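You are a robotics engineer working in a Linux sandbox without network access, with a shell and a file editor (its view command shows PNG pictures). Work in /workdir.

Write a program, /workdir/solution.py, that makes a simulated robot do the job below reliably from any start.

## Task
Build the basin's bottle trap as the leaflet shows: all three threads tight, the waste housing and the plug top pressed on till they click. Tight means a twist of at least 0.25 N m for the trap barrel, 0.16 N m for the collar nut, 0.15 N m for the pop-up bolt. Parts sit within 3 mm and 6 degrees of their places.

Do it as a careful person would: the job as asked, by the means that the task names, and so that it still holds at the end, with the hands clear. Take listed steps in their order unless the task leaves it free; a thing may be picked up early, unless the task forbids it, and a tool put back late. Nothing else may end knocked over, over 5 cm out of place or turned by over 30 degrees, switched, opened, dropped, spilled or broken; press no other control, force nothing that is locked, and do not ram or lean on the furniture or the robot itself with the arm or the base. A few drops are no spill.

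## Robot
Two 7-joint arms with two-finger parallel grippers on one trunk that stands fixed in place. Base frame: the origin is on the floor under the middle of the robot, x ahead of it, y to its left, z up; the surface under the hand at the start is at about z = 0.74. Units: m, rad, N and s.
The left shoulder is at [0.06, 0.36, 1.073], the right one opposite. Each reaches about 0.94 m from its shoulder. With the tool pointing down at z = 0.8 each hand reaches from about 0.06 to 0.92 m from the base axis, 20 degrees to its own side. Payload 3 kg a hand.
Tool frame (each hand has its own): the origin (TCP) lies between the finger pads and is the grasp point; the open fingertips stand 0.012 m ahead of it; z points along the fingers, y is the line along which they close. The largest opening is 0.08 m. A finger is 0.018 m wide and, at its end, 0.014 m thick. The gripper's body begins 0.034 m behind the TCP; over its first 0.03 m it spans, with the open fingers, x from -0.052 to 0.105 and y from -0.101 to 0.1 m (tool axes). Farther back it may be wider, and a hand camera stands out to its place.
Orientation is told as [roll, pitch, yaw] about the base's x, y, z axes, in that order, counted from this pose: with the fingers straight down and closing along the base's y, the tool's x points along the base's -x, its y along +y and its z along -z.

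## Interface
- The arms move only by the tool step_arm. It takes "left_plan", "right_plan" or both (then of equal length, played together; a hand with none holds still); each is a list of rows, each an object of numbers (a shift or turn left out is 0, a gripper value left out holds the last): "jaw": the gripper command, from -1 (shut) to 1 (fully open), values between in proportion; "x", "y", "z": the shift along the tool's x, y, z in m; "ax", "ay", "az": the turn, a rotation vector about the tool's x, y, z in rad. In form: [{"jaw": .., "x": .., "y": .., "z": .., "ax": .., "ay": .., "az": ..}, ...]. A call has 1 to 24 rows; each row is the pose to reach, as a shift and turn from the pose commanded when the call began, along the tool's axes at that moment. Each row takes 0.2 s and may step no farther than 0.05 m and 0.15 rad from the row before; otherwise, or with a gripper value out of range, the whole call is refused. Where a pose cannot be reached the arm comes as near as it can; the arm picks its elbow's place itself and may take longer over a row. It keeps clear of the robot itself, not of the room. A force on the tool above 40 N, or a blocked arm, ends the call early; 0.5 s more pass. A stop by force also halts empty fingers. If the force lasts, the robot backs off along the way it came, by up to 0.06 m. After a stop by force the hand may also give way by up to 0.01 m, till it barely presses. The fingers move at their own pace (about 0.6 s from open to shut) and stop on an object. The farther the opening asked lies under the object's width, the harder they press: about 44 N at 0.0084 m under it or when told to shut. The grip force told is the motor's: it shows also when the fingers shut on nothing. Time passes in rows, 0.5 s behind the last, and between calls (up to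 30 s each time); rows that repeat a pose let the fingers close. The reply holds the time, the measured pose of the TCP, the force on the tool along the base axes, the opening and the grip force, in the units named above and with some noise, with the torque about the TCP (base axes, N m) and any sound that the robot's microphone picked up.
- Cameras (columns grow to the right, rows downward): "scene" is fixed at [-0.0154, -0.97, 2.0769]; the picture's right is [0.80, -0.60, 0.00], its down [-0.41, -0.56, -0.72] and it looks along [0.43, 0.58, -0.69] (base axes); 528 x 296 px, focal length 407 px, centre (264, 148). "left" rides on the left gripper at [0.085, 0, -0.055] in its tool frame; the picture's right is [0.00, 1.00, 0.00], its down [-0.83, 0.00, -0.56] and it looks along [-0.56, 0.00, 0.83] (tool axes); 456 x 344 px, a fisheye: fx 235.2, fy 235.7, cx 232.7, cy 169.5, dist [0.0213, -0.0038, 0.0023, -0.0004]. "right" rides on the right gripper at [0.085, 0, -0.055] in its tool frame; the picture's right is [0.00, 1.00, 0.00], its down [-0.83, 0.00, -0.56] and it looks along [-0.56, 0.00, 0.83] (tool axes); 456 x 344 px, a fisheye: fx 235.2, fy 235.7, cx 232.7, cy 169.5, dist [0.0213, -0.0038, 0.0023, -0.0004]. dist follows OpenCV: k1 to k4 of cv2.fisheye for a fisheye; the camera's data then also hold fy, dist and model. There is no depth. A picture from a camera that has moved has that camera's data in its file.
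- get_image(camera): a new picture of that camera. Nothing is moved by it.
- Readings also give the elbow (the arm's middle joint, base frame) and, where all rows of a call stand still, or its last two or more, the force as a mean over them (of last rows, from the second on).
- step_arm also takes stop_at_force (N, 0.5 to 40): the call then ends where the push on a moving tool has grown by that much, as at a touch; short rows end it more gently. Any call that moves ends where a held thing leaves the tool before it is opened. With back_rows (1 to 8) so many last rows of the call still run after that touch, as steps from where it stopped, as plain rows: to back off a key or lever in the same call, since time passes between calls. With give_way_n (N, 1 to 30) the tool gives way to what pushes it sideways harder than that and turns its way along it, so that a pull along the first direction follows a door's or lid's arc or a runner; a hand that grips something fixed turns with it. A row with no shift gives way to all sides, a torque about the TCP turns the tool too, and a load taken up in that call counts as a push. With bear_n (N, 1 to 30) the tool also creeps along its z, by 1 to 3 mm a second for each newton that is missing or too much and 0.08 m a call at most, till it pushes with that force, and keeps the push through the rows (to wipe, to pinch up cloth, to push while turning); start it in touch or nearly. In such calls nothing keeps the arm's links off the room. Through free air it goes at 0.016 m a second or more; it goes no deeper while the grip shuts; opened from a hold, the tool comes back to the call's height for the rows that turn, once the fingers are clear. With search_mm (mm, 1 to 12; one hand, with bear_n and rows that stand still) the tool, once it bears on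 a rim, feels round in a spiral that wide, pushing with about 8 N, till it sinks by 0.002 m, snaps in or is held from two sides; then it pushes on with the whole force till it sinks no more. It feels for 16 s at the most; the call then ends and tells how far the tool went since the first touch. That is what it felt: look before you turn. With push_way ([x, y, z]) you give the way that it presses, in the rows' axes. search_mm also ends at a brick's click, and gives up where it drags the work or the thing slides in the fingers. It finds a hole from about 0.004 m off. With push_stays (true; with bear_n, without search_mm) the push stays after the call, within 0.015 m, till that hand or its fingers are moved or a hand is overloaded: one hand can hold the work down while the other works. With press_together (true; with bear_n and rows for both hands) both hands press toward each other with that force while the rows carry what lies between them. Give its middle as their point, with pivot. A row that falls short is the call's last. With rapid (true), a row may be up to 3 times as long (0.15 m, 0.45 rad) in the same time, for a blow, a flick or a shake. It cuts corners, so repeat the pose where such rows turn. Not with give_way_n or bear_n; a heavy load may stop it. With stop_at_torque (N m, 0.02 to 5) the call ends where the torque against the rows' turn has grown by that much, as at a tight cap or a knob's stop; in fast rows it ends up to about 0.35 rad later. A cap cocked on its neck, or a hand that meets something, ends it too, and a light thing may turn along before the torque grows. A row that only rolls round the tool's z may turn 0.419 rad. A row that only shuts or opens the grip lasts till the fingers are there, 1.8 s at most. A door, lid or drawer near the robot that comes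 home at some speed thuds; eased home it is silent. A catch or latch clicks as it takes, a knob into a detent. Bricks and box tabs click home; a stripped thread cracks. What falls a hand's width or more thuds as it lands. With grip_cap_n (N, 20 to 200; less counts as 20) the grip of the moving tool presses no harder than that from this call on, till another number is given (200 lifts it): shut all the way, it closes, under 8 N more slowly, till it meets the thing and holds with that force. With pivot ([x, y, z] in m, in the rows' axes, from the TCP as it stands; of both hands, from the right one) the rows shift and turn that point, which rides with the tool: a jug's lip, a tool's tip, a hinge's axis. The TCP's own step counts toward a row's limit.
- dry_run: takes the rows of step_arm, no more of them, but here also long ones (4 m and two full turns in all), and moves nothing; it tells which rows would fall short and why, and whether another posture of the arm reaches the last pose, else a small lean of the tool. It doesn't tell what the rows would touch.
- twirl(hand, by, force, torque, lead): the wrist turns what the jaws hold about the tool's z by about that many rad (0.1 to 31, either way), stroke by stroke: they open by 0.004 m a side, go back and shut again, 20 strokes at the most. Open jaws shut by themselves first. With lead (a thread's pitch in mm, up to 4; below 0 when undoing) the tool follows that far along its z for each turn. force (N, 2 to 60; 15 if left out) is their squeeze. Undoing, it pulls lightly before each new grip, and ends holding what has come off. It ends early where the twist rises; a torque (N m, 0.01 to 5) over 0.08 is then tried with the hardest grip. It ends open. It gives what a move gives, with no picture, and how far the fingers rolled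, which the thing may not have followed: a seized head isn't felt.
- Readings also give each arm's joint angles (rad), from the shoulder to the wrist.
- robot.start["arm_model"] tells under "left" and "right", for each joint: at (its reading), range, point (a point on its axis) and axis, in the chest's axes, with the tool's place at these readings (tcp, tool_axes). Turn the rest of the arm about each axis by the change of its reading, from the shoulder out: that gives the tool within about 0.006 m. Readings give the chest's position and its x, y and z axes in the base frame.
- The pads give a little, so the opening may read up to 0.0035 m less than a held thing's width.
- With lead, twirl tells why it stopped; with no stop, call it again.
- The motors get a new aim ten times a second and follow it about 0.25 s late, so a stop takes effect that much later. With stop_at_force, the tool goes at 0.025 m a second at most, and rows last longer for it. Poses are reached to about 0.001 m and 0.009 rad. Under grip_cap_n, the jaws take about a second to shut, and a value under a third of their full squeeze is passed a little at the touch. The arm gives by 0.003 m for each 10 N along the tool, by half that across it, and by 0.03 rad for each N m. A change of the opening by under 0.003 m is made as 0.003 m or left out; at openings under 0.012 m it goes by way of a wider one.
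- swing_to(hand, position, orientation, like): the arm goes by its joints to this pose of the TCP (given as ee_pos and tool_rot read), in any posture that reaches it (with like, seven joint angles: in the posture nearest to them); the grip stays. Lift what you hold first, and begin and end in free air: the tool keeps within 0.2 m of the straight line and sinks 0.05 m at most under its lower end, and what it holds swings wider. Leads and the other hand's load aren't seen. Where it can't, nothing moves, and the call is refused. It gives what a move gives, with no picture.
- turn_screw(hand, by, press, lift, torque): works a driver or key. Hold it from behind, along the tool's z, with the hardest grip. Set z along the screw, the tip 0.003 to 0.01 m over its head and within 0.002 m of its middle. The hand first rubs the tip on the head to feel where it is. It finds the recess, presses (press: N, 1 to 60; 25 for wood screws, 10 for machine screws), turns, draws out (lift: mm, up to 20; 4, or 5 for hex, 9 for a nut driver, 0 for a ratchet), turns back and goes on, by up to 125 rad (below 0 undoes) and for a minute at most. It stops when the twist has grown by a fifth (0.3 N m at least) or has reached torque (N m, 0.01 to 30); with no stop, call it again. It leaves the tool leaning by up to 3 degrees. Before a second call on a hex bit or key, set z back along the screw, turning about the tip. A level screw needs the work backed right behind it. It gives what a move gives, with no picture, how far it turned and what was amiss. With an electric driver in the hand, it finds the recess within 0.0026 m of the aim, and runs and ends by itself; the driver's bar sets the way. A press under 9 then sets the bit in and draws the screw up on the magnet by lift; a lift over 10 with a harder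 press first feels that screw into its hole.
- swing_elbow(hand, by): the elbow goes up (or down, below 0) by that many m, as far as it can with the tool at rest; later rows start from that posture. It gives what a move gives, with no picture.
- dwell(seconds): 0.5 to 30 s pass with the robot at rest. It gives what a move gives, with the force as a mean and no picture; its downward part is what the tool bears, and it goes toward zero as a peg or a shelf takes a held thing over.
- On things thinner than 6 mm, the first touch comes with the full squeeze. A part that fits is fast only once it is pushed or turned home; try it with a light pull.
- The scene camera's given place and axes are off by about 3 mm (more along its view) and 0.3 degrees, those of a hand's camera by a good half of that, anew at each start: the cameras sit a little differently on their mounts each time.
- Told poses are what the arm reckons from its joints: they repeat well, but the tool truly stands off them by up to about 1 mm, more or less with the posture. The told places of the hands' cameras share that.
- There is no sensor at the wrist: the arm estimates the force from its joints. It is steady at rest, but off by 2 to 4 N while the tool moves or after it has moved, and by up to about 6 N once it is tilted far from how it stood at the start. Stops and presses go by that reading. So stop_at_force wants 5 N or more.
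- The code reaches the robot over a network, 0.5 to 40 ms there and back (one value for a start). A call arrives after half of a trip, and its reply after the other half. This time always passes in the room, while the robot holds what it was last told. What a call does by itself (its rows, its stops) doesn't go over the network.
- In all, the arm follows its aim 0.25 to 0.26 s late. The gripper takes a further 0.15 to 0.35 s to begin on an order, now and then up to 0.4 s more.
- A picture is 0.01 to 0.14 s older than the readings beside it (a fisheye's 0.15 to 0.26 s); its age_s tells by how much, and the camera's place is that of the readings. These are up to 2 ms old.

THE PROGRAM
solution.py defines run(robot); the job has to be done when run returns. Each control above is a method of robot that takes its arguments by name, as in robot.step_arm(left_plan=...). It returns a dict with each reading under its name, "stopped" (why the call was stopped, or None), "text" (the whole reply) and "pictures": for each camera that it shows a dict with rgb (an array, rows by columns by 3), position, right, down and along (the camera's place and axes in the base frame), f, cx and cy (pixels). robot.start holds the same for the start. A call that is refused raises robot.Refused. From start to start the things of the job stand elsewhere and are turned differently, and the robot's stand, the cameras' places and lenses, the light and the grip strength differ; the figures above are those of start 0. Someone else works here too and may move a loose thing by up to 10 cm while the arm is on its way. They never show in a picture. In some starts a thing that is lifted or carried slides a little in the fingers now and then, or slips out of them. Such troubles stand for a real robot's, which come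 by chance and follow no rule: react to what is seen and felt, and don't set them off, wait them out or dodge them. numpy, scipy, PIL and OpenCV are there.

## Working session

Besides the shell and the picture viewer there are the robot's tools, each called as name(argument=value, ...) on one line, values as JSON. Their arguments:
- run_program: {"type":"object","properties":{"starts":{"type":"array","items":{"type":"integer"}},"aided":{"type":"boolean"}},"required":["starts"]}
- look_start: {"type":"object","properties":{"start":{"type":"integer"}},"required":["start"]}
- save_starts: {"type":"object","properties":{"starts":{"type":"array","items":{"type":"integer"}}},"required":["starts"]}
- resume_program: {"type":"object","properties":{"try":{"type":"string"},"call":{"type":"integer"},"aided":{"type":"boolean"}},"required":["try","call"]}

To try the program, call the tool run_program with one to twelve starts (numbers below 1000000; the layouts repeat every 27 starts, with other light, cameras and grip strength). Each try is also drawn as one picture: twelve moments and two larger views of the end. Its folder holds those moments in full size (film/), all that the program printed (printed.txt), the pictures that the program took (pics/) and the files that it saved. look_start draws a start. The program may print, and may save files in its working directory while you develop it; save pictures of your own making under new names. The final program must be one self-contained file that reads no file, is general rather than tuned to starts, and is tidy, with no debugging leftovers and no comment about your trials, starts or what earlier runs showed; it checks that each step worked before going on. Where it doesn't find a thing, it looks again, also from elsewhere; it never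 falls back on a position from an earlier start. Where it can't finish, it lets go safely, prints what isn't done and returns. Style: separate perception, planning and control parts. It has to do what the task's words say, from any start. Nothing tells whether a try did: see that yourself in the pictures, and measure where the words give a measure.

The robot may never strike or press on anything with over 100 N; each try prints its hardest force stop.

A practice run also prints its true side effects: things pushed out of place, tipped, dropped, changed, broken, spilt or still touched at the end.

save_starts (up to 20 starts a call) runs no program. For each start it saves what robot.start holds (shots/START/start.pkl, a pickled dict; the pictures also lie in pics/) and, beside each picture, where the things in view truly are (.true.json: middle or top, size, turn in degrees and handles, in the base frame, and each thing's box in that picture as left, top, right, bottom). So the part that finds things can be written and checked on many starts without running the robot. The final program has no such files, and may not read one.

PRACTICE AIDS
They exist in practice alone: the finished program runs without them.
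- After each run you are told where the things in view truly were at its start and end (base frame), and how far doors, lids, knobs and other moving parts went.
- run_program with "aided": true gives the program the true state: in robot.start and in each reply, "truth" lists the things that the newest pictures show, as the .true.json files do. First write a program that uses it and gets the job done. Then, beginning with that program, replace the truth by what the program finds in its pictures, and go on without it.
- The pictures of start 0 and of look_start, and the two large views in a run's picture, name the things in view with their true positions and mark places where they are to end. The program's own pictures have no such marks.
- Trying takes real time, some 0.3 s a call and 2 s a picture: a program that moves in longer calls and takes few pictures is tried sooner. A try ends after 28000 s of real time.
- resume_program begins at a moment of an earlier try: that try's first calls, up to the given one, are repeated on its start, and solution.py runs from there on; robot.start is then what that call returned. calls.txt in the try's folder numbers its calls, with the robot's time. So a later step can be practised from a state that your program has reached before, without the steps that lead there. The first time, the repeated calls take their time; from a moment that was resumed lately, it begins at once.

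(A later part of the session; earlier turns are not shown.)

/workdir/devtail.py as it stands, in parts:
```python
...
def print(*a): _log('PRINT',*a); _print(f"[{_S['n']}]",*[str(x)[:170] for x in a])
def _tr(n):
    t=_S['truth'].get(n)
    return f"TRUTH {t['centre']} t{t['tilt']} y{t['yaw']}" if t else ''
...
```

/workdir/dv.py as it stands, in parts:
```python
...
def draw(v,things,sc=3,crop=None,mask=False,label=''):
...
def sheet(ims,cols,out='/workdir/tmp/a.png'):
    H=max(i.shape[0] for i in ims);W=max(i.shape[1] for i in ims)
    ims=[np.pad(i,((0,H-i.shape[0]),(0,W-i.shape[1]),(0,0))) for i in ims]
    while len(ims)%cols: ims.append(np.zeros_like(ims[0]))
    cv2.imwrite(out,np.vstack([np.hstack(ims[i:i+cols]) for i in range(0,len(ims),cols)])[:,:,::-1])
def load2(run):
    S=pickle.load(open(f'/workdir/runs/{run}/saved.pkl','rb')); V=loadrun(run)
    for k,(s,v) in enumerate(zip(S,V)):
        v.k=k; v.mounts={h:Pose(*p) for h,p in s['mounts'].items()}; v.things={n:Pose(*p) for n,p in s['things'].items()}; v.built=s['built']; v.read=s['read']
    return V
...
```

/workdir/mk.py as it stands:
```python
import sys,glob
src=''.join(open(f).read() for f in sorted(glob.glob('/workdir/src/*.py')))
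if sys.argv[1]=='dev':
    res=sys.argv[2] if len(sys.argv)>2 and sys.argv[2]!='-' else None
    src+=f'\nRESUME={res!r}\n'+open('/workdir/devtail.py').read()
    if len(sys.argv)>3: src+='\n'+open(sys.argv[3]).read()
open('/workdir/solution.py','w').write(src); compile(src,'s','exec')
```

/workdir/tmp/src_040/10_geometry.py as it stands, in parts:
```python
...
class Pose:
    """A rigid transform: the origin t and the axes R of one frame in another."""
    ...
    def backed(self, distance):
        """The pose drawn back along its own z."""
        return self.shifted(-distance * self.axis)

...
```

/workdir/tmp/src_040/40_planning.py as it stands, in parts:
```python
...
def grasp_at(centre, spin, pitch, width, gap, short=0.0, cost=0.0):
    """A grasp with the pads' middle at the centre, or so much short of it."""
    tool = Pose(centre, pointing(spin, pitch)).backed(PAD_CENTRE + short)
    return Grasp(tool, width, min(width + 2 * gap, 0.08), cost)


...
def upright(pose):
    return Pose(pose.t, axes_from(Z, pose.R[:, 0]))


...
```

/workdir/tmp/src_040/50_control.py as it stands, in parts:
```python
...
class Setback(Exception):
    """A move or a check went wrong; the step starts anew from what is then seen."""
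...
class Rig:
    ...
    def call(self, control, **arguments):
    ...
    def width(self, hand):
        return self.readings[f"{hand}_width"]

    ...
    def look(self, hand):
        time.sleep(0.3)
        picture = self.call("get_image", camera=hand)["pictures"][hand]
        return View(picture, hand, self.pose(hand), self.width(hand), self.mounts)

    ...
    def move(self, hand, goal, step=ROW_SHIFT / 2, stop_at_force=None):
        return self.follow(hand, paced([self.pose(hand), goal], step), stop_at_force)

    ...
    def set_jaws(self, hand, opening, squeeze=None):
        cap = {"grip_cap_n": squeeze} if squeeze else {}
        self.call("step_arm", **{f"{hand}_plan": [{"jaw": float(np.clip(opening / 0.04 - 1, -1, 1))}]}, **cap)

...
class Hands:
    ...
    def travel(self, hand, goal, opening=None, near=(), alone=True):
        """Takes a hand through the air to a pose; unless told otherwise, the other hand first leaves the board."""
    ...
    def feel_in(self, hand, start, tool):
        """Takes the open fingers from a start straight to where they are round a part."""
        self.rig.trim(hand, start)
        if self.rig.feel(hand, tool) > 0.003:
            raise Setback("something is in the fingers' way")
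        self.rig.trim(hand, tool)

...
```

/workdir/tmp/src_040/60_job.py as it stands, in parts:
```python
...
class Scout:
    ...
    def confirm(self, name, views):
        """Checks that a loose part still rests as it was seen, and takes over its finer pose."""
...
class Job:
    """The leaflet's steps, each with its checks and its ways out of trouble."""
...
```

resume_program(try="040_start25", call=325, aided=true)

```text
start 25: the program ran to its end; ended at 562 s after 39 calls; force stops 0; side effects: none; picture: runs/041_start25/film.png
truly, at the start (base frame, m): hair sieve middle [0.746, -0.137, 0.777], turned 169.0 degrees; base seal middle [0.672, 0.105, 0.759], turned -90.0 degrees; dip tube middle [0.892, 0.386, 0.756], turned 133.0 degrees; tube washer middle [0.746, 0.319, 0.751], turned 34.0 degrees; waste gasket middle [0.672, -0.255, 0.76], turned -90.0 degrees; strainer flange middle [0.817, -0.08, 0.757], turned 3.0 degrees; trap barrel middle [0.768, 0.205, 0.772], turned 164.0 degrees; collar nut middle [0.665, -0.004, 0.758], turned 17.0 degrees; waste housing middle [0.666, -0.107, 0.769], turned -158.0 degrees; pop-up bolt middle [0.717, -0.39, 0.759], turned 77.0 degrees; plug top middle [0.792, -0.36, 0.758], turned 35.0 degrees; trap base middle [0.74, -0.03, 0.776], turned -90.0 degrees; grey draining board middle [0.74, -0.03, 0.755], turned -90.0 degrees
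truly, at the end (base frame, m): base seal middle [0.74, -0.031, 0.792], turned -177.0 degrees; dip tube middle [0.74, -0.031, 0.859], turned 94.0 degrees; tube washer middle [0.74, -0.03, 0.87], turned 50.0 degrees; waste gasket middle [0.672, -0.255, 0.76], turned -90.0 degrees; strainer flange middle [0.77, -0.242, 0.757], turned -13.0 degrees; trap barrel middle [0.757, -0.027, 0.831], turned 13.0 degrees; collar nut middle [0.665, -0.004, 0.758], turned 17.0 degrees; waste housing middle [0.666, -0.107, 0.769], turned -158.0 degrees; pop-up bolt middle [0.717, -0.39, 0.759], turned 77.0 degrees; plug top middle [0.792, -0.36, 0.758], turned 35.0 degrees; trap base middle [0.74, -0.03, 0.776], turned 169.0 degrees; grey draining board middle [0.74, -0.03, 0.755], turned -90.0 degrees; bottle trap leaflet middle [1.019, -0.148, 0.873], turned -86.0 degrees
[349] <734.2 -13.7 943.9 t179.8 x15> TRUTH [0.739, -0.029, 0.933] t0 y50.0 TRUTH [0.739, -0.03, 0.859] t0 y91.0
[353] <735.8 -17.6 924.5 t172.2 x15> TRUTH [0.74, -0.032, 0.911] t8 y49.0 TRUTH [0.739, -0.03, 0.859] t0 y91.0
[355] <734.6 -16.3 924.9 t171.8 x15> TRUTH [0.739, -0.03, 0.911] t8 y49.0 TRUTH [0.739, -0.03, 0.859] t0 y92.0
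[357] <734.9 -13.2 921.2 t179.1 x15> TRUTH [0.74, -0.028, 0.91] t1 y50.0 TRUTH [0.74, -0.03, 0.859] t1 y94.0
[360] <734.7 -13.7 920.1 t179.3 x15> TRUTH [0.74, -0.03, 0.909] t1 y49.0 TRUTH [0.74, -0.031, 0.859] t1 y94.0
[362] <734.1 -13.2 920.1 t179.3 x15> TRUTH [0.74, -0.03, 0.87] t0 y50.0 TRUTH [0.74, -0.03, 0.859] t1 y94.0
[364] <733.3 -13.7 950.4 t179.3 x15> TRUTH [0.74, -0.03, 0.87] t0 y50.0 TRUTH [0.74, -0.031, 0.859] t0 y94.0
tall(name)
    ~~~~~~~~~~~~^^^^^^
  File "solution.py", line 2698, in _i
    _log('=====',name,f"real{time.time()-_S['t0']:.0f} cpu{time.process_time():.0f}"); _dump(self); return _install(self,name)
                                                                                                           ~~~~~~~~^^^^^^^^^^^
  File "solution.py", line 2311, in install
    self.bring(name)
    ~~~~~~~~~~^^^^^^
  File "solution.py", line 2345, in bring
    return self.put_on(carry.hand, name, carry.targets)
           ~~~~~~~~~~~^^^^^^^^^^^^^^^^^^^^^^^^^^^^^^^^^
  File "solution.py", line 2657, in g
    try: r=f(*a,**k)
           ~^^^^^^^^
  File "solution.py", line 2439, in put_on
    if not (name == "washer" and hands.hook_over(hand, tool, target)):
                                 ~~~~~~~~~~~~~~~^^^^^^^^^^^^^^^^^^^^
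  File "solution.py", line 2738, in _hook
    raise KeyError
KeyError
```

```bash
cd /workdir; cat > tmp/t.py <<'E'
exec(open('/workdir/dv.py').read())
import sys
V=load2(sys.argv[1]); top=V[-1].things['tube'](0.098*Z)
sheet([draw(v,{},4,(top,46),label=v.name) for v in V[-int(sys.argv[2]):]],4)
E
python tmp/t.py 041_start25 7
```

```text
(no output)
```

View /workdir/tmp/a.png

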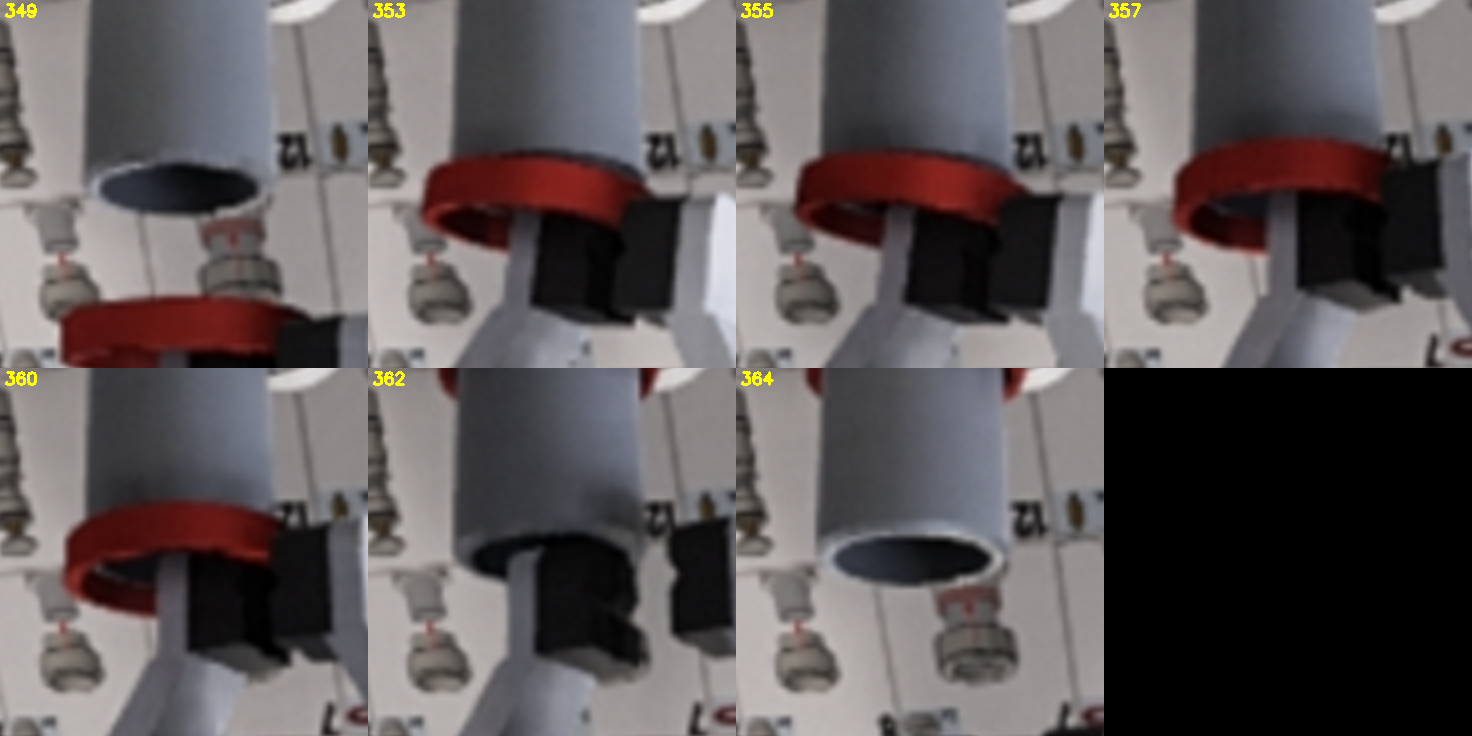

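```bash
cd /workdir; cat > extra_w.py <<'E'
def EXTRA(job):
    rig,hands,w=job.rig,job.hands,job.world; hand='left'
    g=grasp_at((0.001+0.009)*Z,np.pi,0.0,0.0392,0.006); ring=upright(w.things['washer']); ring=Pose(ring.t); tool=ring@g.tool
    V=[]
    for h in (0.1,0.05):
        hands.travel(hand,tool.backed(h),g.opening,['washer']); V.append(rig.look(hand)); job.scout.confirm('washer',V)
    tool=Pose(w.things['washer'].t)@g.tool
    rig.move(hand,tool.backed(0.03),0.01); hands.feel_in(hand,tool.backed(0.03),tool)
    for o in (0.0385,0.0375,0.036,0.033):
        rig.set_jaws(hand,0.048); rig.set_jaws(hand,o); rig.call('dwell',seconds=0.5); rig.look(hand); print(o,rig.width(hand),rig.readings[hand+'_finger_force'],_tr('washer'))
    rig.set_jaws(hand,0.048); rig.set_jaws(hand,0.0,20); rig.call('dwell',seconds=0.5); rig.look(hand); print('cap',rig.width(hand),rig.readings[hand+'_finger_force'],_tr('washer'))
    rig.set_jaws(hand,0.048); rig.look(hand); rig.set_jaws(hand,0.0375)
    rig.move(hand,tool.backed(0.03),0.01); rig.look(hand); print(rig.width(hand),rig.readings[hand+'_finger_force'],_tr('washer'))
    raise Setback('end')
Job.finish=lambda s:None
E
python mk.py dev /workdir/runs/040_start25/state325.pkl extra_w.py
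```

```text
(no output)
```

resume_program(try="040_start25", call=325, aided=true)

```text
start 25: the program ran to its end; ended at 554 s after 35 calls; force stops 0; side effects: none; picture: runs/042_start25/film.png
truly, at the start (base frame, m): hair sieve middle [0.746, -0.137, 0.777], turned 169.0 degrees; base seal middle [0.672, 0.105, 0.759], turned -90.0 degrees; dip tube middle [0.892, 0.386, 0.756], turned 133.0 degrees; tube washer middle [0.746, 0.319, 0.751], turned 34.0 degrees; waste gasket middle [0.672, -0.255, 0.76], turned -90.0 degrees; strainer flange middle [0.817, -0.08, 0.757], turned 3.0 degrees; trap barrel middle [0.768, 0.205, 0.772], turned 164.0 degrees; collar nut middle [0.665, -0.004, 0.758], turned 17.0 degrees; waste housing middle [0.666, -0.107, 0.769], turned -158.0 degrees; pop-up bolt middle [0.717, -0.39, 0.759], turned 77.0 degrees; plug top middle [0.792, -0.36, 0.758], turned 35.0 degrees; trap base middle [0.74, -0.03, 0.776], turned -90.0 degrees; grey draining board middle [0.74, -0.03, 0.755], turned -90.0 degrees
truly, at the end (base frame, m): base seal middle [0.74, -0.031, 0.792], turned -177.0 degrees; dip tube middle [0.739, -0.03, 0.859], turned 91.0 degrees; tube washer middle [0.746, 0.319, 0.778], turned 34.0 degrees; waste gasket middle [0.672, -0.255, 0.76], turned -90.0 degrees; strainer flange middle [0.77, -0.242, 0.757], turned -13.0 degrees; trap barrel middle [0.757, -0.027, 0.831], turned 13.0 degrees; collar nut middle [0.665, -0.004, 0.758], turned 17.0 degrees; waste housing middle [0.666, -0.107, 0.769], turned -158.0 degrees; pop-up bolt middle [0.717, -0.39, 0.759], turned 77.0 degrees; plug top middle [0.792, -0.36, 0.758], turned 35.0 degrees; trap base middle [0.74, -0.031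, 0.776], turned 169.0 degrees; grey draining board middle [0.74, -0.03, 0.755], turned -90.0 degrees; blue work mat middle [0.81, 0.292, 0.409], turned 180.0 degrees; cover dome middle [0.598, 0.292, 0.429], turned 180.0 degrees; green draining board middle [0.94, 0.034, 0.602], turned 180.0 degrees
[339] 0.0385 0.0387 0.0 TRUTH [0.746, 0.319, 0.751] t0 y34.0
[343] 0.0375 0.0378 0.8 TRUTH [0.746, 0.319, 0.751] t0 y34.0
[347] 0.036 0.0358 0.6 TRUTH [0.746, 0.319, 0.752] t0 y34.0
[351] 0.033 0.0333 1.3 TRUTH [0.746, 0.319, 0.752] t0 y34.0
[355] cap 0.0176 17.7 TRUTH [0.746, 0.319, 0.751] t0 y34.0
[360] 0.0378 0.9 TRUTH [0.746, 0.319, 0.778] t0 y34.0
[360] Stopping: end
```

```bash
cd /workdir; wc -l src/*; cat mk.py; cat extra_w.py; ls runs | tail -20
```

```text
   255 src/10_geometry.py
   219 src/20_shapes.py
   478 src/30_perception.py
   591 src/40_planning.py
   413 src/50_control.py
   669 src/60_job.py
  2625 total
import sys,glob
src=''.join(open(f).read() for f in sorted(glob.glob('/workdir/src/*.py')))
if sys.argv[1]=='dev':
    res=sys.argv[2] if len(sys.argv)>2 and sys.argv[2]!='-' else None
    src+=f'\nRESUME={res!r}\n'+open('/workdir/devtail.py').read()
    if len(sys.argv)>3: src+='\n'+open(sys.argv[3]).read()
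open('/workdir/solution.py','w').write(src); compile(src,'s','exec')
def EXTRA(job):
    rig,hands,w=job.rig,job.hands,job.world; hand='left'
    g=grasp_at((0.001+0.009)*Z,np.pi,0.0,0.0392,0.006); ring=upright(w.things['washer']); ring=Pose(ring.t); tool=ring@g.tool
    V=[]
    for h in (0.1,0.05):
        hands.travel(hand,tool.backed(h),g.opening,['washer']); V.append(rig.look(hand)); job.scout.confirm('washer',V)
    tool=Pose(w.things['washer'].t)@g.tool
    rig.move(hand,tool.backed(0.03),0.01); hands.feel_in(hand,tool.backed(0.03),tool)
    for o in (0.0385,0.0375,0.036,0.033):
        rig.set_jaws(hand,0.048); rig.set_jaws(hand,o); rig.call('dwell',seconds=0.5); rig.look(hand); print(o,rig.width(hand),rig.readings[hand+'_finger_force'],_tr('washer'))
    rig.set_jaws(hand,0.048); rig.set_jaws(hand,0.0,20); rig.call('dwell',seconds=0.5); rig.look(hand); print('cap',rig.width(hand),rig.readings[hand+'_finger_force'],_tr('washer'))
    rig.set_jaws(hand,0.048); rig.look(hand); rig.set_jaws(hand,0.0375)
    rig.move(hand,tool.backed(0.03),0.01); rig.look(hand); print(rig.width(hand),rig.readings[hand+'_finger_force'],_tr('washer'))
    raise Setback('end')
Job.finish=lambda s:None
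038_start21
038_start22
038_start23
038_start7
038_start9
039_start17
040_start10
040_start13
040_start15
040_start17
040_start2
040_start20
040_start22
040_start24
040_start25
040_start26
040_start4
040_start8
041_start25
042_start25
```

```bash
cd /workdir; cat src/60_job.py
```

```text
# ======================================================================
# The job
# ======================================================================

# Where each hand stands to look over the table, and the region in which the board is sought.
LOOKOUTS = {"right": ((0.704, -0.06), (0.754, -0.22), (0.704, -0.38)),
            "left": ((0.704, 0.42), (0.754, 0.26), (0.704, 0.10))}
LOOKOUT_Z, LOOKOUT_PITCH = 0.941, 0.316
BOARD_REGION = (np.array([0.6, -0.25]), np.array([0.93, 0.25]))
LIKELY = 0.46


class Scout:
    """Takes the hand cameras to where they see the things, and keeps the world up to date."""

    def __init__(self, hands):
        self.hands, self.rig, self.planner, self.world = hands, hands.rig, hands.planner, hands.world
        self.inspected, self.misses = set(), []

    def look_over_table(self, shift=0 * Z):
        views = []
        for hand, places in LOOKOUTS.items():
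            for x, y in places:
                tool = Pose([x, y, LOOKOUT_Z], pointing(np.pi, LOOKOUT_PITCH)).shifted(shift)
                for rise in (0.0, 0.05, 0.1):
                    if np.isfinite(self.planner.costs(self.world, hand, [[tool.shifted(rise * Z)]], 0.08)[0]):
                        self.hands.travel(hand, tool.shifted(rise * Z), 0.08)
                        views.append(self.rig.look(hand))
                        break
        return views

    def look_from_all_sides(self):
        """Views of the board's middle with each hand turned four ways."""
        views = []
        for hand, side in zip(HANDS, (1, -1)):
            for yaw in (1.5, 0.2, -1.1, -2.4):
                place = self.world.board(np.array([0, 0.17 * side, 0.137]))
                self.hands.travel(hand, Pose([min(place[0] - 0.03, 0.72), *place[1:]], pointing(np.pi + side * yaw)))
                views.append(self.rig.look(hand))
        return views

    def table_bounds(self):
        return self.world.board.t[:2] - BOARD_HALF - 0.1, self.world.board.t[:2] + BOARD_HALF + 0.1

    def survey(self):
        """Finds the board, corrects the cameras' mounts and finds all the parts."""
        world = self.world
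        for shift in (0 * Z, 0.04 * Z - 0.06 * X):
            views = self.look_over_table(shift)
            board = find_board(views, *BOARD_REGION)
            if board:
                break
        else:
            raise Setback("the board with the holder is not to be seen")
        world.set_board(board)
        score, base = settle("base", Pose(board.t), best_views(views, board.t, 4), world.others())
        if score > DOUBTFUL:
            world.things["base"] = upright(base).at_height(BOARD_Z)
        for name, place in zip(("seal", "gasket"), RAILS):
            self.seek(name, views, board.t[:2] + place - 0.03, board.t[:2] + place + 0.03)
        calibrate(views + self.look_from_all_sides(), world)
        for name in set(RINGS) & set(world.things):
            world.lay(name, world.things[name])
        for name in RESTS:
            if name not in world.things:
                self.seek(name, views, *self.table_bounds())
        self.inspected = set(filter(world.stands_plainly, world.loose()))

    def seek(self, name, views, low, high, least=DOUBTFUL):
        """Searches the views for a part, but not where it was twice missed from close by. Returns whether it is found."""
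        def refuted(pose):
            return sum(each == name and pose.gap(missed)[0] < 0.02 for each, missed in self.misses) > 1

        score, pose = search(name, views, self.world, low, high, refuted=refuted)
        if score > least:
            self.world.lay(name, pose)
            self.inspected.discard(name)
        return score > least

    def look_at(self, point, distance, count=2, views=(), worth=lambda tool: 0.0, **angles):
        """Views of a point from so many different sides, the given views among them. A hand with a load holds still."""
        busy = [hand for hand in HANDS if self.hands.loads[hand]]
        beside = (self.rig.pose(busy[0]), self.rig.width(busy[0])) if busy else None
        options = self.planner.viewpoints(self.world, point, distance, beside, **angles)
        options, views = [option for option in options if option[1] not in busy], list(views)

        def effort(option):
            cost, hand, tool = option
            sight = unit(point - (tool @ CAMERA).t)
            sameness = sum(max(0.8 - between(sight, unit(point - view.camera.t)), 0) for view in views)
            way, angle = self.rig.pose(hand).gap(tool)
            return cost + way + 0.15 * angle + 0.6 * (not self.hands.at_work[hand]) + 6 * sameness - worth(tool)

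        for _ in range(count + 3):
            if not options or len(views) >= count:
                break
            _, hand, tool = best = min(options, key=effort)
            options = [option for option in options if option[1] != hand or option[2].gap(tool)[1] > 0.3]
            try:
                self.hands.travel(hand, tool, 0.08, alone=not busy)
                views.append(self.rig.look(hand))
            except Setback as setback:
                print(f"No view from there: {setback}")
        return views

    def look_at_load(self, view):
        """A hand's view of its load, and one by the other hand if that has a way there."""
        (name, grasp, _), helper = self.hands.loads[view.hand], other(view.hand)
        self.world.things[name] = view.tool @ grasp.tool.inverse()
        try:
            views = self.look_at(self.world.middle(name), 0.19, 2, [view], pitches=(-18, -34, -50, 90))
            if self.hands.at_work[helper]:
                self.hands.park(helper)
            return views
        finally:
            del self.world.things[name]

    def check_load(self, view):
        """Takes over how a hand holds its load. Returns how well the view bears that out."""
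        load = self.hands.loads[view.hand]
        score, held = fit_held(load.name, load.grasp.tool.inverse(), [view])
        if score > 0.25:
            self.hands.hold_as(view.hand, held)
        return score

    def check_slide(self, view):
        """Like check_load; but where the load seems to have slid, the other hand's camera has to bear that out."""
        name, grasp, _ = self.hands.loads[view.hand]
        held, near = grasp.tool.inverse(), self.check_load(view)
        score, slid = fit_slid(name, held, [view])
        if score > 1.2 * near and (np.array(held.gap(slid)) > (0.002, 0.06)).any():
            views = self.look_at_load(view)
            score, slid = fit_slid(name, held, views)
            if score > max((1.2 if len(views) > 1 else 1.8) * fit_held(name, held, views)[0], 0.25):
                self.hands.hold_as(view.hand, slid)

    def find(self, name, last_place):
        """Finds a part that is not where it was thought to be: first round that place, then all over the table."""
        if last_place is not None:
            views = self.look_at(np.r_[last_place[:2], BOARD_Z + 0.03], 0.25, pitches=(0, 18, 34))
            if self.seek(name, views, last_place[:2] - 0.13, last_place[:2] + 0.13, LIKELY):
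                return
        for shift in (0 * Z, 0.04 * Z - 0.06 * X):
            if self.seek(name, self.look_over_table(shift), *self.table_bounds()):
                return
        raise Setback(f"the {name} is not to be seen")

    def inspect(self, name):
        """Looks closely at a part that does not plainly stand on the board, or that was lost."""
        world, pose, middle = self.world, self.world.things[name], self.world.middle(name)
        if name in self.inspected:
            return
        views = self.look_at(middle, 0.16)
        score, pose = refit(name, pose, views, world) if views else (0.0, pose)
        if score < SURE and views:
            found = search(name, views, world, middle[:2] - 0.025, middle[:2] + 0.025)
            score, pose = max((score, pose), found, key=lambda choice: choice[0])
        if score < DOUBTFUL:
            self.misses.append((name, world.things[name]))
            raise Setback(f"the {name} is not where it was")
        if name in HOLDS_UPSIDE_DOWN:
            flipped = refit(name, end_for_end(name, pose), views, world)
            pose = flipped[1] if flipped[0] > score else pose
        world.lay(name, pose)
        if name == "bolt":
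            self.find_bolt_thread()
        self.inspected.add(name)

    def find_bolt_thread(self):
        """Tells the bolt's two ends apart by the ripple of its thread."""
        world, ripples = self.world, np.zeros((0, 2))
        for distance in (0.075, 0.085, 0.1):
            pose, middle = world.things["bolt"], world.middle("bolt")
            views = self.look_at(middle, distance, 1, pitches=(0, -10, 10), bearings=(0.0, 0.2, 0.4),
                                 worth=lambda tool: -8 * abs(unit((tool @ CAMERA).t - middle) @ pose.axis))
            for view in views:
                score, near = settle("bolt", pose, [view], world.others("bolt"), known=True)
                if score < 0.25:
                    raise Setback("the bolt is not where it was")
                ends = (near, end_for_end("bolt", squared("bolt", near)))
                ripples = np.r_[ripples, [[thread_ripple(end, view) for end in ends]]]
            foot, head = np.nan_to_num(ripples, nan=0.0).max(axis=0, initial=0.0)
            if max(foot, head) > 2.5 * min(foot, head) > 0:
                break
        if head > foot:
            world.things["bolt"] = squared("bolt", end_for_end("bolt", world.things["bolt"]))

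    def confirm(self, name, views):
        """Checks that a loose part still rests as it was seen, and takes over its finer pose."""
        before, middle = self.world.things[name], self.world.middle(name)
        if self.world.is_at_trap(before):
            score, pose = settle(name, before, views, self.world.others(name), AT_HEIGHT, known=True)
        else:
            score, pose = refit(name, before, views, self.world)
        if score < DOUBTFUL:
            raise Setback(f"the {name} is not where it was")
        self.world.things[name] = pose
        if np.linalg.norm(self.world.middle(name) - middle) > 0.008 or before.gap(pose)[1] > 0.25:
            raise Setback(f"the {name} rests otherwise than was thought")

    def aim_at(self, name, views, screens=()):
        """Takes over the place of a part on the trap, whose height is known. Returns whether the views show it."""
        world = self.world
        score, pose = settle(name, world.things[name], views, [*world.others(name), *screens], AT_HEIGHT, known=True)
        if score > DOUBTFUL:
            world.things[name] = pose
        return score > DOUBTFUL

    def track(self, name, views):
        """Takes over the pose of a part on the trap, at whatever height. Returns whether the views show it."""
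        score, pose = fit_on_trap(name, views, self.world) if views else (0.0, None)
        seen = score > SEEN_ON_TRAP.get(name, DOUBTFUL)
        if seen:
            heights = BOARD_Z + np.array([STEPS[name].seat, STEPS[name].rest])
            errors = np.abs(heights - pose.t[2])
            self.world.things[name] = pose.at_height(heights[errors.argmin()]) if errors.min() < 0.0015 else pose
        return seen

    def track_outlet(self, views):
        """Takes over where the barrel's outlet points."""
        score, pose = fit_on_trap("barrel", views, self.world)
        if score > DOUBTFUL:
            self.world.things["barrel"] = Pose(self.world.things["barrel"].t, upright(pose).R)

    def relocate(self, name, place):
        """Finds a part that was last at this place; if that is at the trap or not known, it may sit there."""
        world = self.world
        if place is None or world.is_at_trap(Pose(place)):
            world.things[name] = world.place_for(name, STEPS[name].rest)
            if self.track(name, self.look_at_trap(name, 3)):
                return
        world.things.pop(name, None)
        self.find(name, place)

    def look_at_trap(self, name, count=2, views=()):
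        top = self.world.place_for(name, STEPS[name].rest + SHAPES[name].height).t
        return self.look_at(top, 0.16 if name == "barrel" else 0.13, count, views)

    def sees_on_trap(self, name, views=()):
        """Whether a part sits on the trap, as seen from two sides and in doubt from four."""
        for count in (2, 4):
            views = self.look_at_trap(name, count, views)
            if self.track(name, views) and self.world.is_put_on(name):
                return True
        return False


class Job:
    """The leaflet's steps, each with its checks and its ways out of trouble."""

    def __init__(self, robot):
        self.rig, self.planner, self.world = Rig(robot), Planner(robot.start), World()
        self.hands = Hands(self.rig, self.planner, self.world)
        self.scout = Scout(self.hands)
        self.handled, self.fastened, self.done = None, set(), []

    def build(self):
        self.attempt(self.scout.survey, "finding the parts")
        for name in STEPS:
            if name == "sieve":
                self.clear_ahead()
            self.attempt(partial(self.build_up_to, name), f"fitting the {name}")

    def build_up_to(self, last):
        """Does the steps up to this part's that are not done, or that have come undone."""
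        while last not in self.done:
            name = list(STEPS)[len(self.done)]
            self.install(name)
            self.done.append(name)

    def attempt(self, action, what, tries=8):
        """Does something till it works, setting things right after each setback."""
        self.planner.shunned.clear()
        for k in range(tries):
            try:
                if k:
                    self.recover()
                return action()
            except Setback as setback:
                print(f"While {what}: {setback}")
        raise Setback(f"gave up {what}")

    def free_hands(self):
        """Sets down what the hands carry and draws them back from what they touch."""
        rig, hands = self.rig, self.hands
        for hand in sorted(HANDS, key=lambda hand: (hands.loads[hand] is not None, -rig.pose(hand).axis[2])):
            load = hands.loads[hand]
            if load and rig.holds(hand, load.grasp.width):
                self.raise_load(hand)
                self.set_down(hand)
            elif hands.at_work[hand]:
                width = load.grasp.opening if load else rig.width(hand)
                gripping = rig.readings[f"{hand}_finger_force"] > 8 and width > 0.002
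                near = min(self.planner.hand_room(self.world, [rig.pose(hand)], width)[:2]) < 0.01
                if load or gripping or near:
                    hands.let_go(hand, min(width + 0.009 * gripping, 0.08), 0.04)

    def recover(self):
        """Frees the hands and finds the part that was being handled; after trouble at the trap, checks the trap."""
        world, name = self.world, self.handled
        places = [self.rig.pose(hand).t for hand, load in self.hands.loads.items() if load]
< truncated lines 304-379 >
...me):
        """Takes a part to the trap, by way of a free spot if no grasp serves both where it is and there."""
        for _ in range(3):
            self.handled = name
            self.scout.inspect(name)
            if is_upside_down(name, self.world.things[name]):
                self.turn_over(name)
            carry = self.planner.to_trap(self.world, name)
            if carry and carry.cost < 7:
                self.fetch(name, carry)
                return self.put_on(carry.hand, name, carry.targets)
            self.move_aside(name)
        raise Setback(f"no hand can take the {name} to the trap")

    def pick_up(self, name, spare=()):
        """Takes a part with a grasp that serves to put it on a free spot. Returns the plan for that."""
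        self.handled = name
        self.scout.inspect(name)
        carry = self.with_room(partial(self.planner.to_free_spot, name=name), self.world.middle(name), (name, *spare))
        self.fetch(name, carry)
        return carry

    def move_aside(self, name, spare=()):
        carry = self.pick_up(name, spare)
        self.set_down(carry.hand, carry.targets)

    def turn_over(self, name):
        """Passes a part that rests upside down from hand to hand and puts it down upright."""
        giver = self.pick_up(name).hand
        handover = self.planner.handover(self.world, giver, name, self.hands.loads[giver].grasp)
        if handover is None:
            raise Setback(f"the hands cannot pass the {name} between them")
        self.hands.pass_over(giver, *handover)
        self.set_down(other(giver))
        self.handled = name

    def fetch(self, name, carry):
        """Hovers over a part, checks where it is, takes it and checks that the hand has it."""
        rig, hands, (_, hand, grasp, _), views = self.rig, self.hands, carry, []
        self.handled, tool = name, self.world.things[name] @ grasp.tool
        hovers = [tool.backed(HOVER + 0.05), tool.backed(HOVER).shifted(0.05 * Z)]
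        costs = self.planner.costs(self.world, hand, [[hover] for hover in hovers], grasp.opening)
        with hands.trying(hand, tool):
            for hover in ([hovers[costs.argmin()]] if np.isfinite(costs.min()) else []) + [tool.backed(HOVER)]:
                hands.travel(hand, hover, grasp.opening, [name])
                views.append(rig.look(hand))
                self.scout.confirm(name, views)
        hands.take(hand, name, grasp)
        rested = hands.loads[hand].rested
        if self.scout.check_load(rig.look(hand)) < 0.22 and self.world.is_at_trap(rested):
            rig.feel(hand, rested @ grasp.tool)
            hands.let_go(hand, release_opening(grasp))
            raise Setback(f"the hand has taken something other than the {name}")

    def best_target(self, hand, targets):
        name, grasp, _ = self.hands.loads[hand]
        costs = self.planner.put_costs(self.world, hand, name, grasp, targets, 0.003) if targets else np.array([np.inf])
        if not np.isfinite(costs.min()):
            raise Setback(f"the {name} cannot be put there as it is held")
        return targets[np.argmin(costs + [0.15 * self.rig.pose(hand).gap(t @ grasp.tool)[1] for t in targets])]

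    def raise_load(self, hand):
        """Lifts a load clear of the trap if it is there."""
        name, grasp, _ = self.hands.loads[hand]
        tool = self.rig.pose(hand)
        part = tool @ grasp.tool.inverse()
        if self.world.is_at_trap(part):
            self.rig.move(hand, tool.shifted(max(self.world.trap_top() + OVER_TRAP - part.t[2], 0) * Z), 0.01)

    def set_down(self, hand, targets=None):
        """Puts a hand's load on a free spot of the board."""
        rig, hands, world = self.rig, self.hands, self.world
        name, grasp, rested = hands.loads[hand]
        target = self.best_target(hand, targets or self.planner.spots_for(world, hand, name, grasp, rested))
        hands.travel(hand, (target @ grasp.tool).shifted(0.03 * Z))
        rig.feel(hand, (target @ grasp.tool).shifted(-0.006 * Z), 0.003)
        world.things[name] = squared(name, rig.pose(hand) @ grasp.tool.inverse())
        hands.let_go(hand, release_opening(grasp))
        score, pose = refit(name, world.things[name], [rig.look(hand)], world)
        if score < DOUBTFUL:
            raise Setback(f"the {name} did not stay where it was put")
        world.lay(name, pose)
        self.handled = None

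    def put_on(self, hand, name, targets):
        """Holds a part over the trap, looks at both from two sides, lowers it and lets go."""
        rig, hands, world, step = self.rig, self.hands, self.world, STEPS[name]
        target = self.best_target(hand, targets)
        over = target.at_height(world.trap_top() + OVER_TRAP)
        grasp = hands.loads[hand].grasp
        sides = [pose @ grasp.tool for pose in spun(over, (0.8, -0.8, 0.45, -0.45))]
        costs = self.planner.costs(world, hand, [[side] for side in sides], grasp.width)
        costs += [0.2 * rig.pose(hand).gap(side)[1] + (k > 1) for k, side in enumerate(sides)]
        views = []
        for hover in ([sides[costs.argmin()]] if costs.min() < 3 else []) + [over @ grasp.tool]:
            hands.travel(hand, hover, near=world.built)
            views.append(rig.look(hand))
        self.scout.check_slide(views[-1])
        grasp = hands.loads[hand].grasp
        self.scout.aim_at(step.taker, views, [(name, view.tool @ grasp.tool.inverse()) for view in views])
        height = stop_height(name, grasp.tool.inverse())
        target = Pose(world.place_for(name, height).t, target.R)
        longer = self.gauge_bolt(hand, target) if name == "bolt" else 0.0
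        tool = (target @ grasp.tool).shifted(longer * Z)
        if not (name == "washer" and hands.hook_over(hand, tool, target)):
            hands.lower(hand, tool, max(step.entry - height, 0.002), step.slack)
        world.things[name] = target
        hands.let_go(hand, release_opening(grasp))
        self.check_on_trap(name, [rig.look(hand)])

    def gauge_bolt(self, hand, target):
        """Sets the held bolt's tip on the flange's rim. Returns how much lower than was thought it hangs."""
        rig, grasp = self.rig, self.hands.loads[hand].grasp
        over, rim = rig.pose(hand), BOARD_Z + STEPS["flange"].seat + SHAPES["flange"].height
        tool = target.at_height(rim) @ grasp.tool
        longer = self.hands.sink(hand, tool.shifted(0.0225 * tool.R[:, 1] * (1, 1, 0)), 0.008, 0.007)
        rig.move(hand, rig.pose(hand).at_height(over.t[2]), 0.01)
        rig.move(hand, tool.at_height(over.t[2]), 0.01)
        return longer if abs(longer) < 0.006 else 0.0

    def check_on_trap(self, name, views=()):
        if not self.scout.sees_on_trap(name, views):
            raise Setback(f"the {name} does not sit right on the trap")
        self.handled = None

    # Pressing

    def press_on(self, name, force, tried):
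        """Presses on a part with the fingertips, across the ways that were tried."""
        options = self.planner.press_poses(self.world, name, tried)
        if not options:
            raise Setback(f"no hand can press on the {name}")
        _, hand, tool = min(options, key=lambda o: o[0] + self.rig.pose(o[1]).gap(o[2]) @ np.array([2.0, 0.2]))
        tried.append(tool)
        self.handled, before = name, self.world.things[name].t
        self.hands.travel(hand, tool.shifted(HOVER * Z), PRESS_OPENINGS[name], self.world.built)
        self.scout.aim_at(name, [self.rig.look(hand)])
        if self.hands.press(hand, tool.shifted(self.world.things[name].t - before), force, name in CLICKS):
            self.fastened.add(name)
        self.check_on_trap(name, [self.rig.look(hand)])

    def seat_ring(self, name):
        tried = []
        while self.world.proud(name) > 0.0018 or self.world.things[name].tilt > 0.07:
            if len(tried) == 3:
                raise Setback(f"the {name} does not go down to its seat")
            self.press_on(name, 8 + 5 * len(tried), tried)

    def click_home(self, name):
        tried = []
        while name not in self.fastened:
            if len(tried) == 2:
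                raise Setback(f"the {name} does not click")
            self.press_on(name, 34 + 3 * len(tried), tried)

    # Screwing

    def hover_for(self, name, sweep, alone=True):
        """Brings a hand over a part on the trap, ready to turn it. Returns as much of the sweep as it reaches."""
        self.handled, hands = name, self.hands
        hover = hands.stroke_start(name, sweep).shifted(HOVER * Z)
        hands.travel(sweep.hand, hover, HOLDS[name][0] + 0.012, self.world.built, alone)
        self.scout.aim_at(name, [self.rig.look(sweep.hand)])
        tool, axis = hands.stroke_start(name, sweep), self.world.things[name].t
        with hands.trying(sweep.hand, tool):
            for angle in np.arange(sweep.angle, 0.3, -0.4):
                if self.rig.reaches(sweep.hand, [tool.turned(-a * Z, axis) for a in np.linspace(0, angle + 0.15, 16)]):
                    return sweep._replace(angle=angle)
            raise Setback(f"the {sweep.hand} hand cannot turn the {name}")

    def reach_round(self, name):
        """Brings the hand that suits best down round a part on the trap. Returns its sweep."""
        sweeps = [sweep for sweep in (self.planner.sweep(self.world, hand, name) for hand in HANDS) if sweep]
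        if not sweeps:
            raise Setback(f"no hand can turn the {name}")
        sweep = self.hover_for(name, min(sweeps, key=lambda s: s.cost + 0.5 * (not self.hands.at_work[s.hand])))
        self.hands.come_round(name, sweep)
        return sweep

    def turn_part(self, name, angle):
        """Turns a threaded part clockwise, then looks how high it stands and where the outlet points."""
        rig, world, sweep = self.rig, self.world, self.reach_round(name)
        self.hands.wind(name, sweep, angle)
        self.hands.rise_from(name, sweep.hand)
        views = self.scout.look_at(world.things["barrel"].t + 0.09 * Z, 0.18, 3, [rig.look(sweep.hand)], pitches=(0, 18))
        if name != "barrel":
            self.scout.track_outlet(views)
        self.check_on_trap(name, views)
        if world.proud(name) < STEPS[name].rest - STEPS[name].seat - 0.003:
            self.fastened.add(name)

    def run_down(self, name):
        """Turns a part down its thread till it stands on its seat."""
        for _ in range(3):
            if self.world.proud(name) < 0.0017:
                return
            self.turn_part(name, 2 * np.pi * (self.world.proud(name) / THREADS[name].pitch + 0.3))
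        raise Setback(f"the {name} does not go down its thread")

    def tighten(self, name):
        """Turns the outlet to where it suits, holds the trap with one hand and twists the part with the other."""
        world, planner, thread = self.world, self.planner, THREADS[name]
        for _ in range(3):
            angle = self.with_room(lambda world: planner.outlet_turn(world, name), world.board.t)
            if angle == 0:
                break
            self.turn_part(name, angle)
        counter = self.with_room(lambda world: planner.counter(world, name), world.board.t)
        side = upright(world.things[thread.counter]) @ counter.grasp.tool
        self.hands.travel(counter.hand, side.backed(SIDE_HOVER).shifted(counter.lift * Z), counter.grasp.opening,
                          world.built)
        sweep = self.hover_for(name, counter.sweep, alone=False)
        self.hands.come_round(name, sweep)
        try:
            self.lift_trap(name, sweep.hand, counter.lift)
            self.hold_trap(name, counter)
            twist = self.hands.twist(name, sweep)
        finally:
            self.release_trap(name, sweep.hand, counter)
        if twist < TWIST_MARGIN * thread.twist:
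            raise Setback(f"the {name} took a twist of only {twist:.2f} N m")
        print(f"The {name} is tight with a twist of {twist:.2f} N m")
        self.fastened.add(name)
        self.check_fastened(name, [self.rig.look(sweep.hand)])

    def straighten(self, name):
        """Sets the trap upright by its topmost part if it has stuck leaning in the holder."""
        rig, world, foot = self.rig, self.world, self.world.board.t
        world.change_trap(lambda pose: upright(pose).shifted((foot - pose.t) * (1, 1, 0)))
        lean = fit_lean(self.scout.look_at_trap(name, 3), world)
        if np.linalg.norm(lean) < 0.03:
            return
        standing = dict(world.things)
        world.change_trap(lambda pose: pose.turned(lean, foot))
        try:
            hand = self.reach_round(name).hand
            rig.grip(hand, HOLDS[name][0])
            rig.feel(hand, rig.pose(hand).shifted(standing[name].t - world.things[name].t), 0.003, 2 * TOUCH)
            rig.push(hand, 0.006)
            rig.push(hand, -0.006)
            self.hands.rise_from(name, hand)
        finally:
            world.things.update(standing)

    def lift_trap(self, name, hand, lift):
        """Lifts the trap out of the holder by this part, where the other hand has to hold the base."""
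        if lift:
            self.rig.grip(hand, HOLDS[name][0])
            self.world.change_trap(lambda pose: pose.shifted(lift * Z))
            self.rig.move(hand, self.rig.pose(hand).shifted(lift * Z), 0.012)

    def hold_trap(self, name, counter):
        """Grips the trap from the side."""
        world, held = self.world, THREADS[name].counter
        self.scout.aim_at(held, [self.rig.look(counter.hand)])
        tool = upright(world.things[held]) @ counter.grasp.tool
        self.hands.close_in(counter.hand, tool, counter.grasp)

    def release_trap(self, name, hand, counter):
        """Takes the side hand away, sets the trap back into the holder if it was lifted, and lets go of it."""
        rig, hands, world = self.rig, self.hands, self.world
        if rig.pose(counter.hand).axis[2] > -0.5:
            hands.let_go(counter.hand, counter.grasp.opening, SIDE_HOVER)
        lift = world.things["base"].t[2] - BOARD_Z
        if lift > 0.02:
            world.change_trap(lambda pose: pose.shifted(-lift * Z))
            if rig.holds(hand, HOLDS[name][0]):
                rig.grip(hand, HOLDS[name][0])
                hands.lower(hand, rig.pose(hand).shifted(-lift * Z), STEPS["base"].entry, STEPS["base"].slack)
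        hands.rise_from(name, hand)

    def finish(self):
        """Frees the hands, takes them off the board and tells what is left undone."""
        for _ in range(3):
            try:
                self.free_hands()
                self.hands.park_both()
                break
            except Setback as setback:
                print(f"While clearing the hands: {setback}")
        left = [name for name in STEPS if name not in self.done]
        print(f"Not done: {', '.join(left)}" if left else "The trap is built")


def run(robot):
    job = Job(robot)
    try:
        job.build()
    except Exception as trouble:
        print(f"Stopping: {trouble}")
    job.finish()
```

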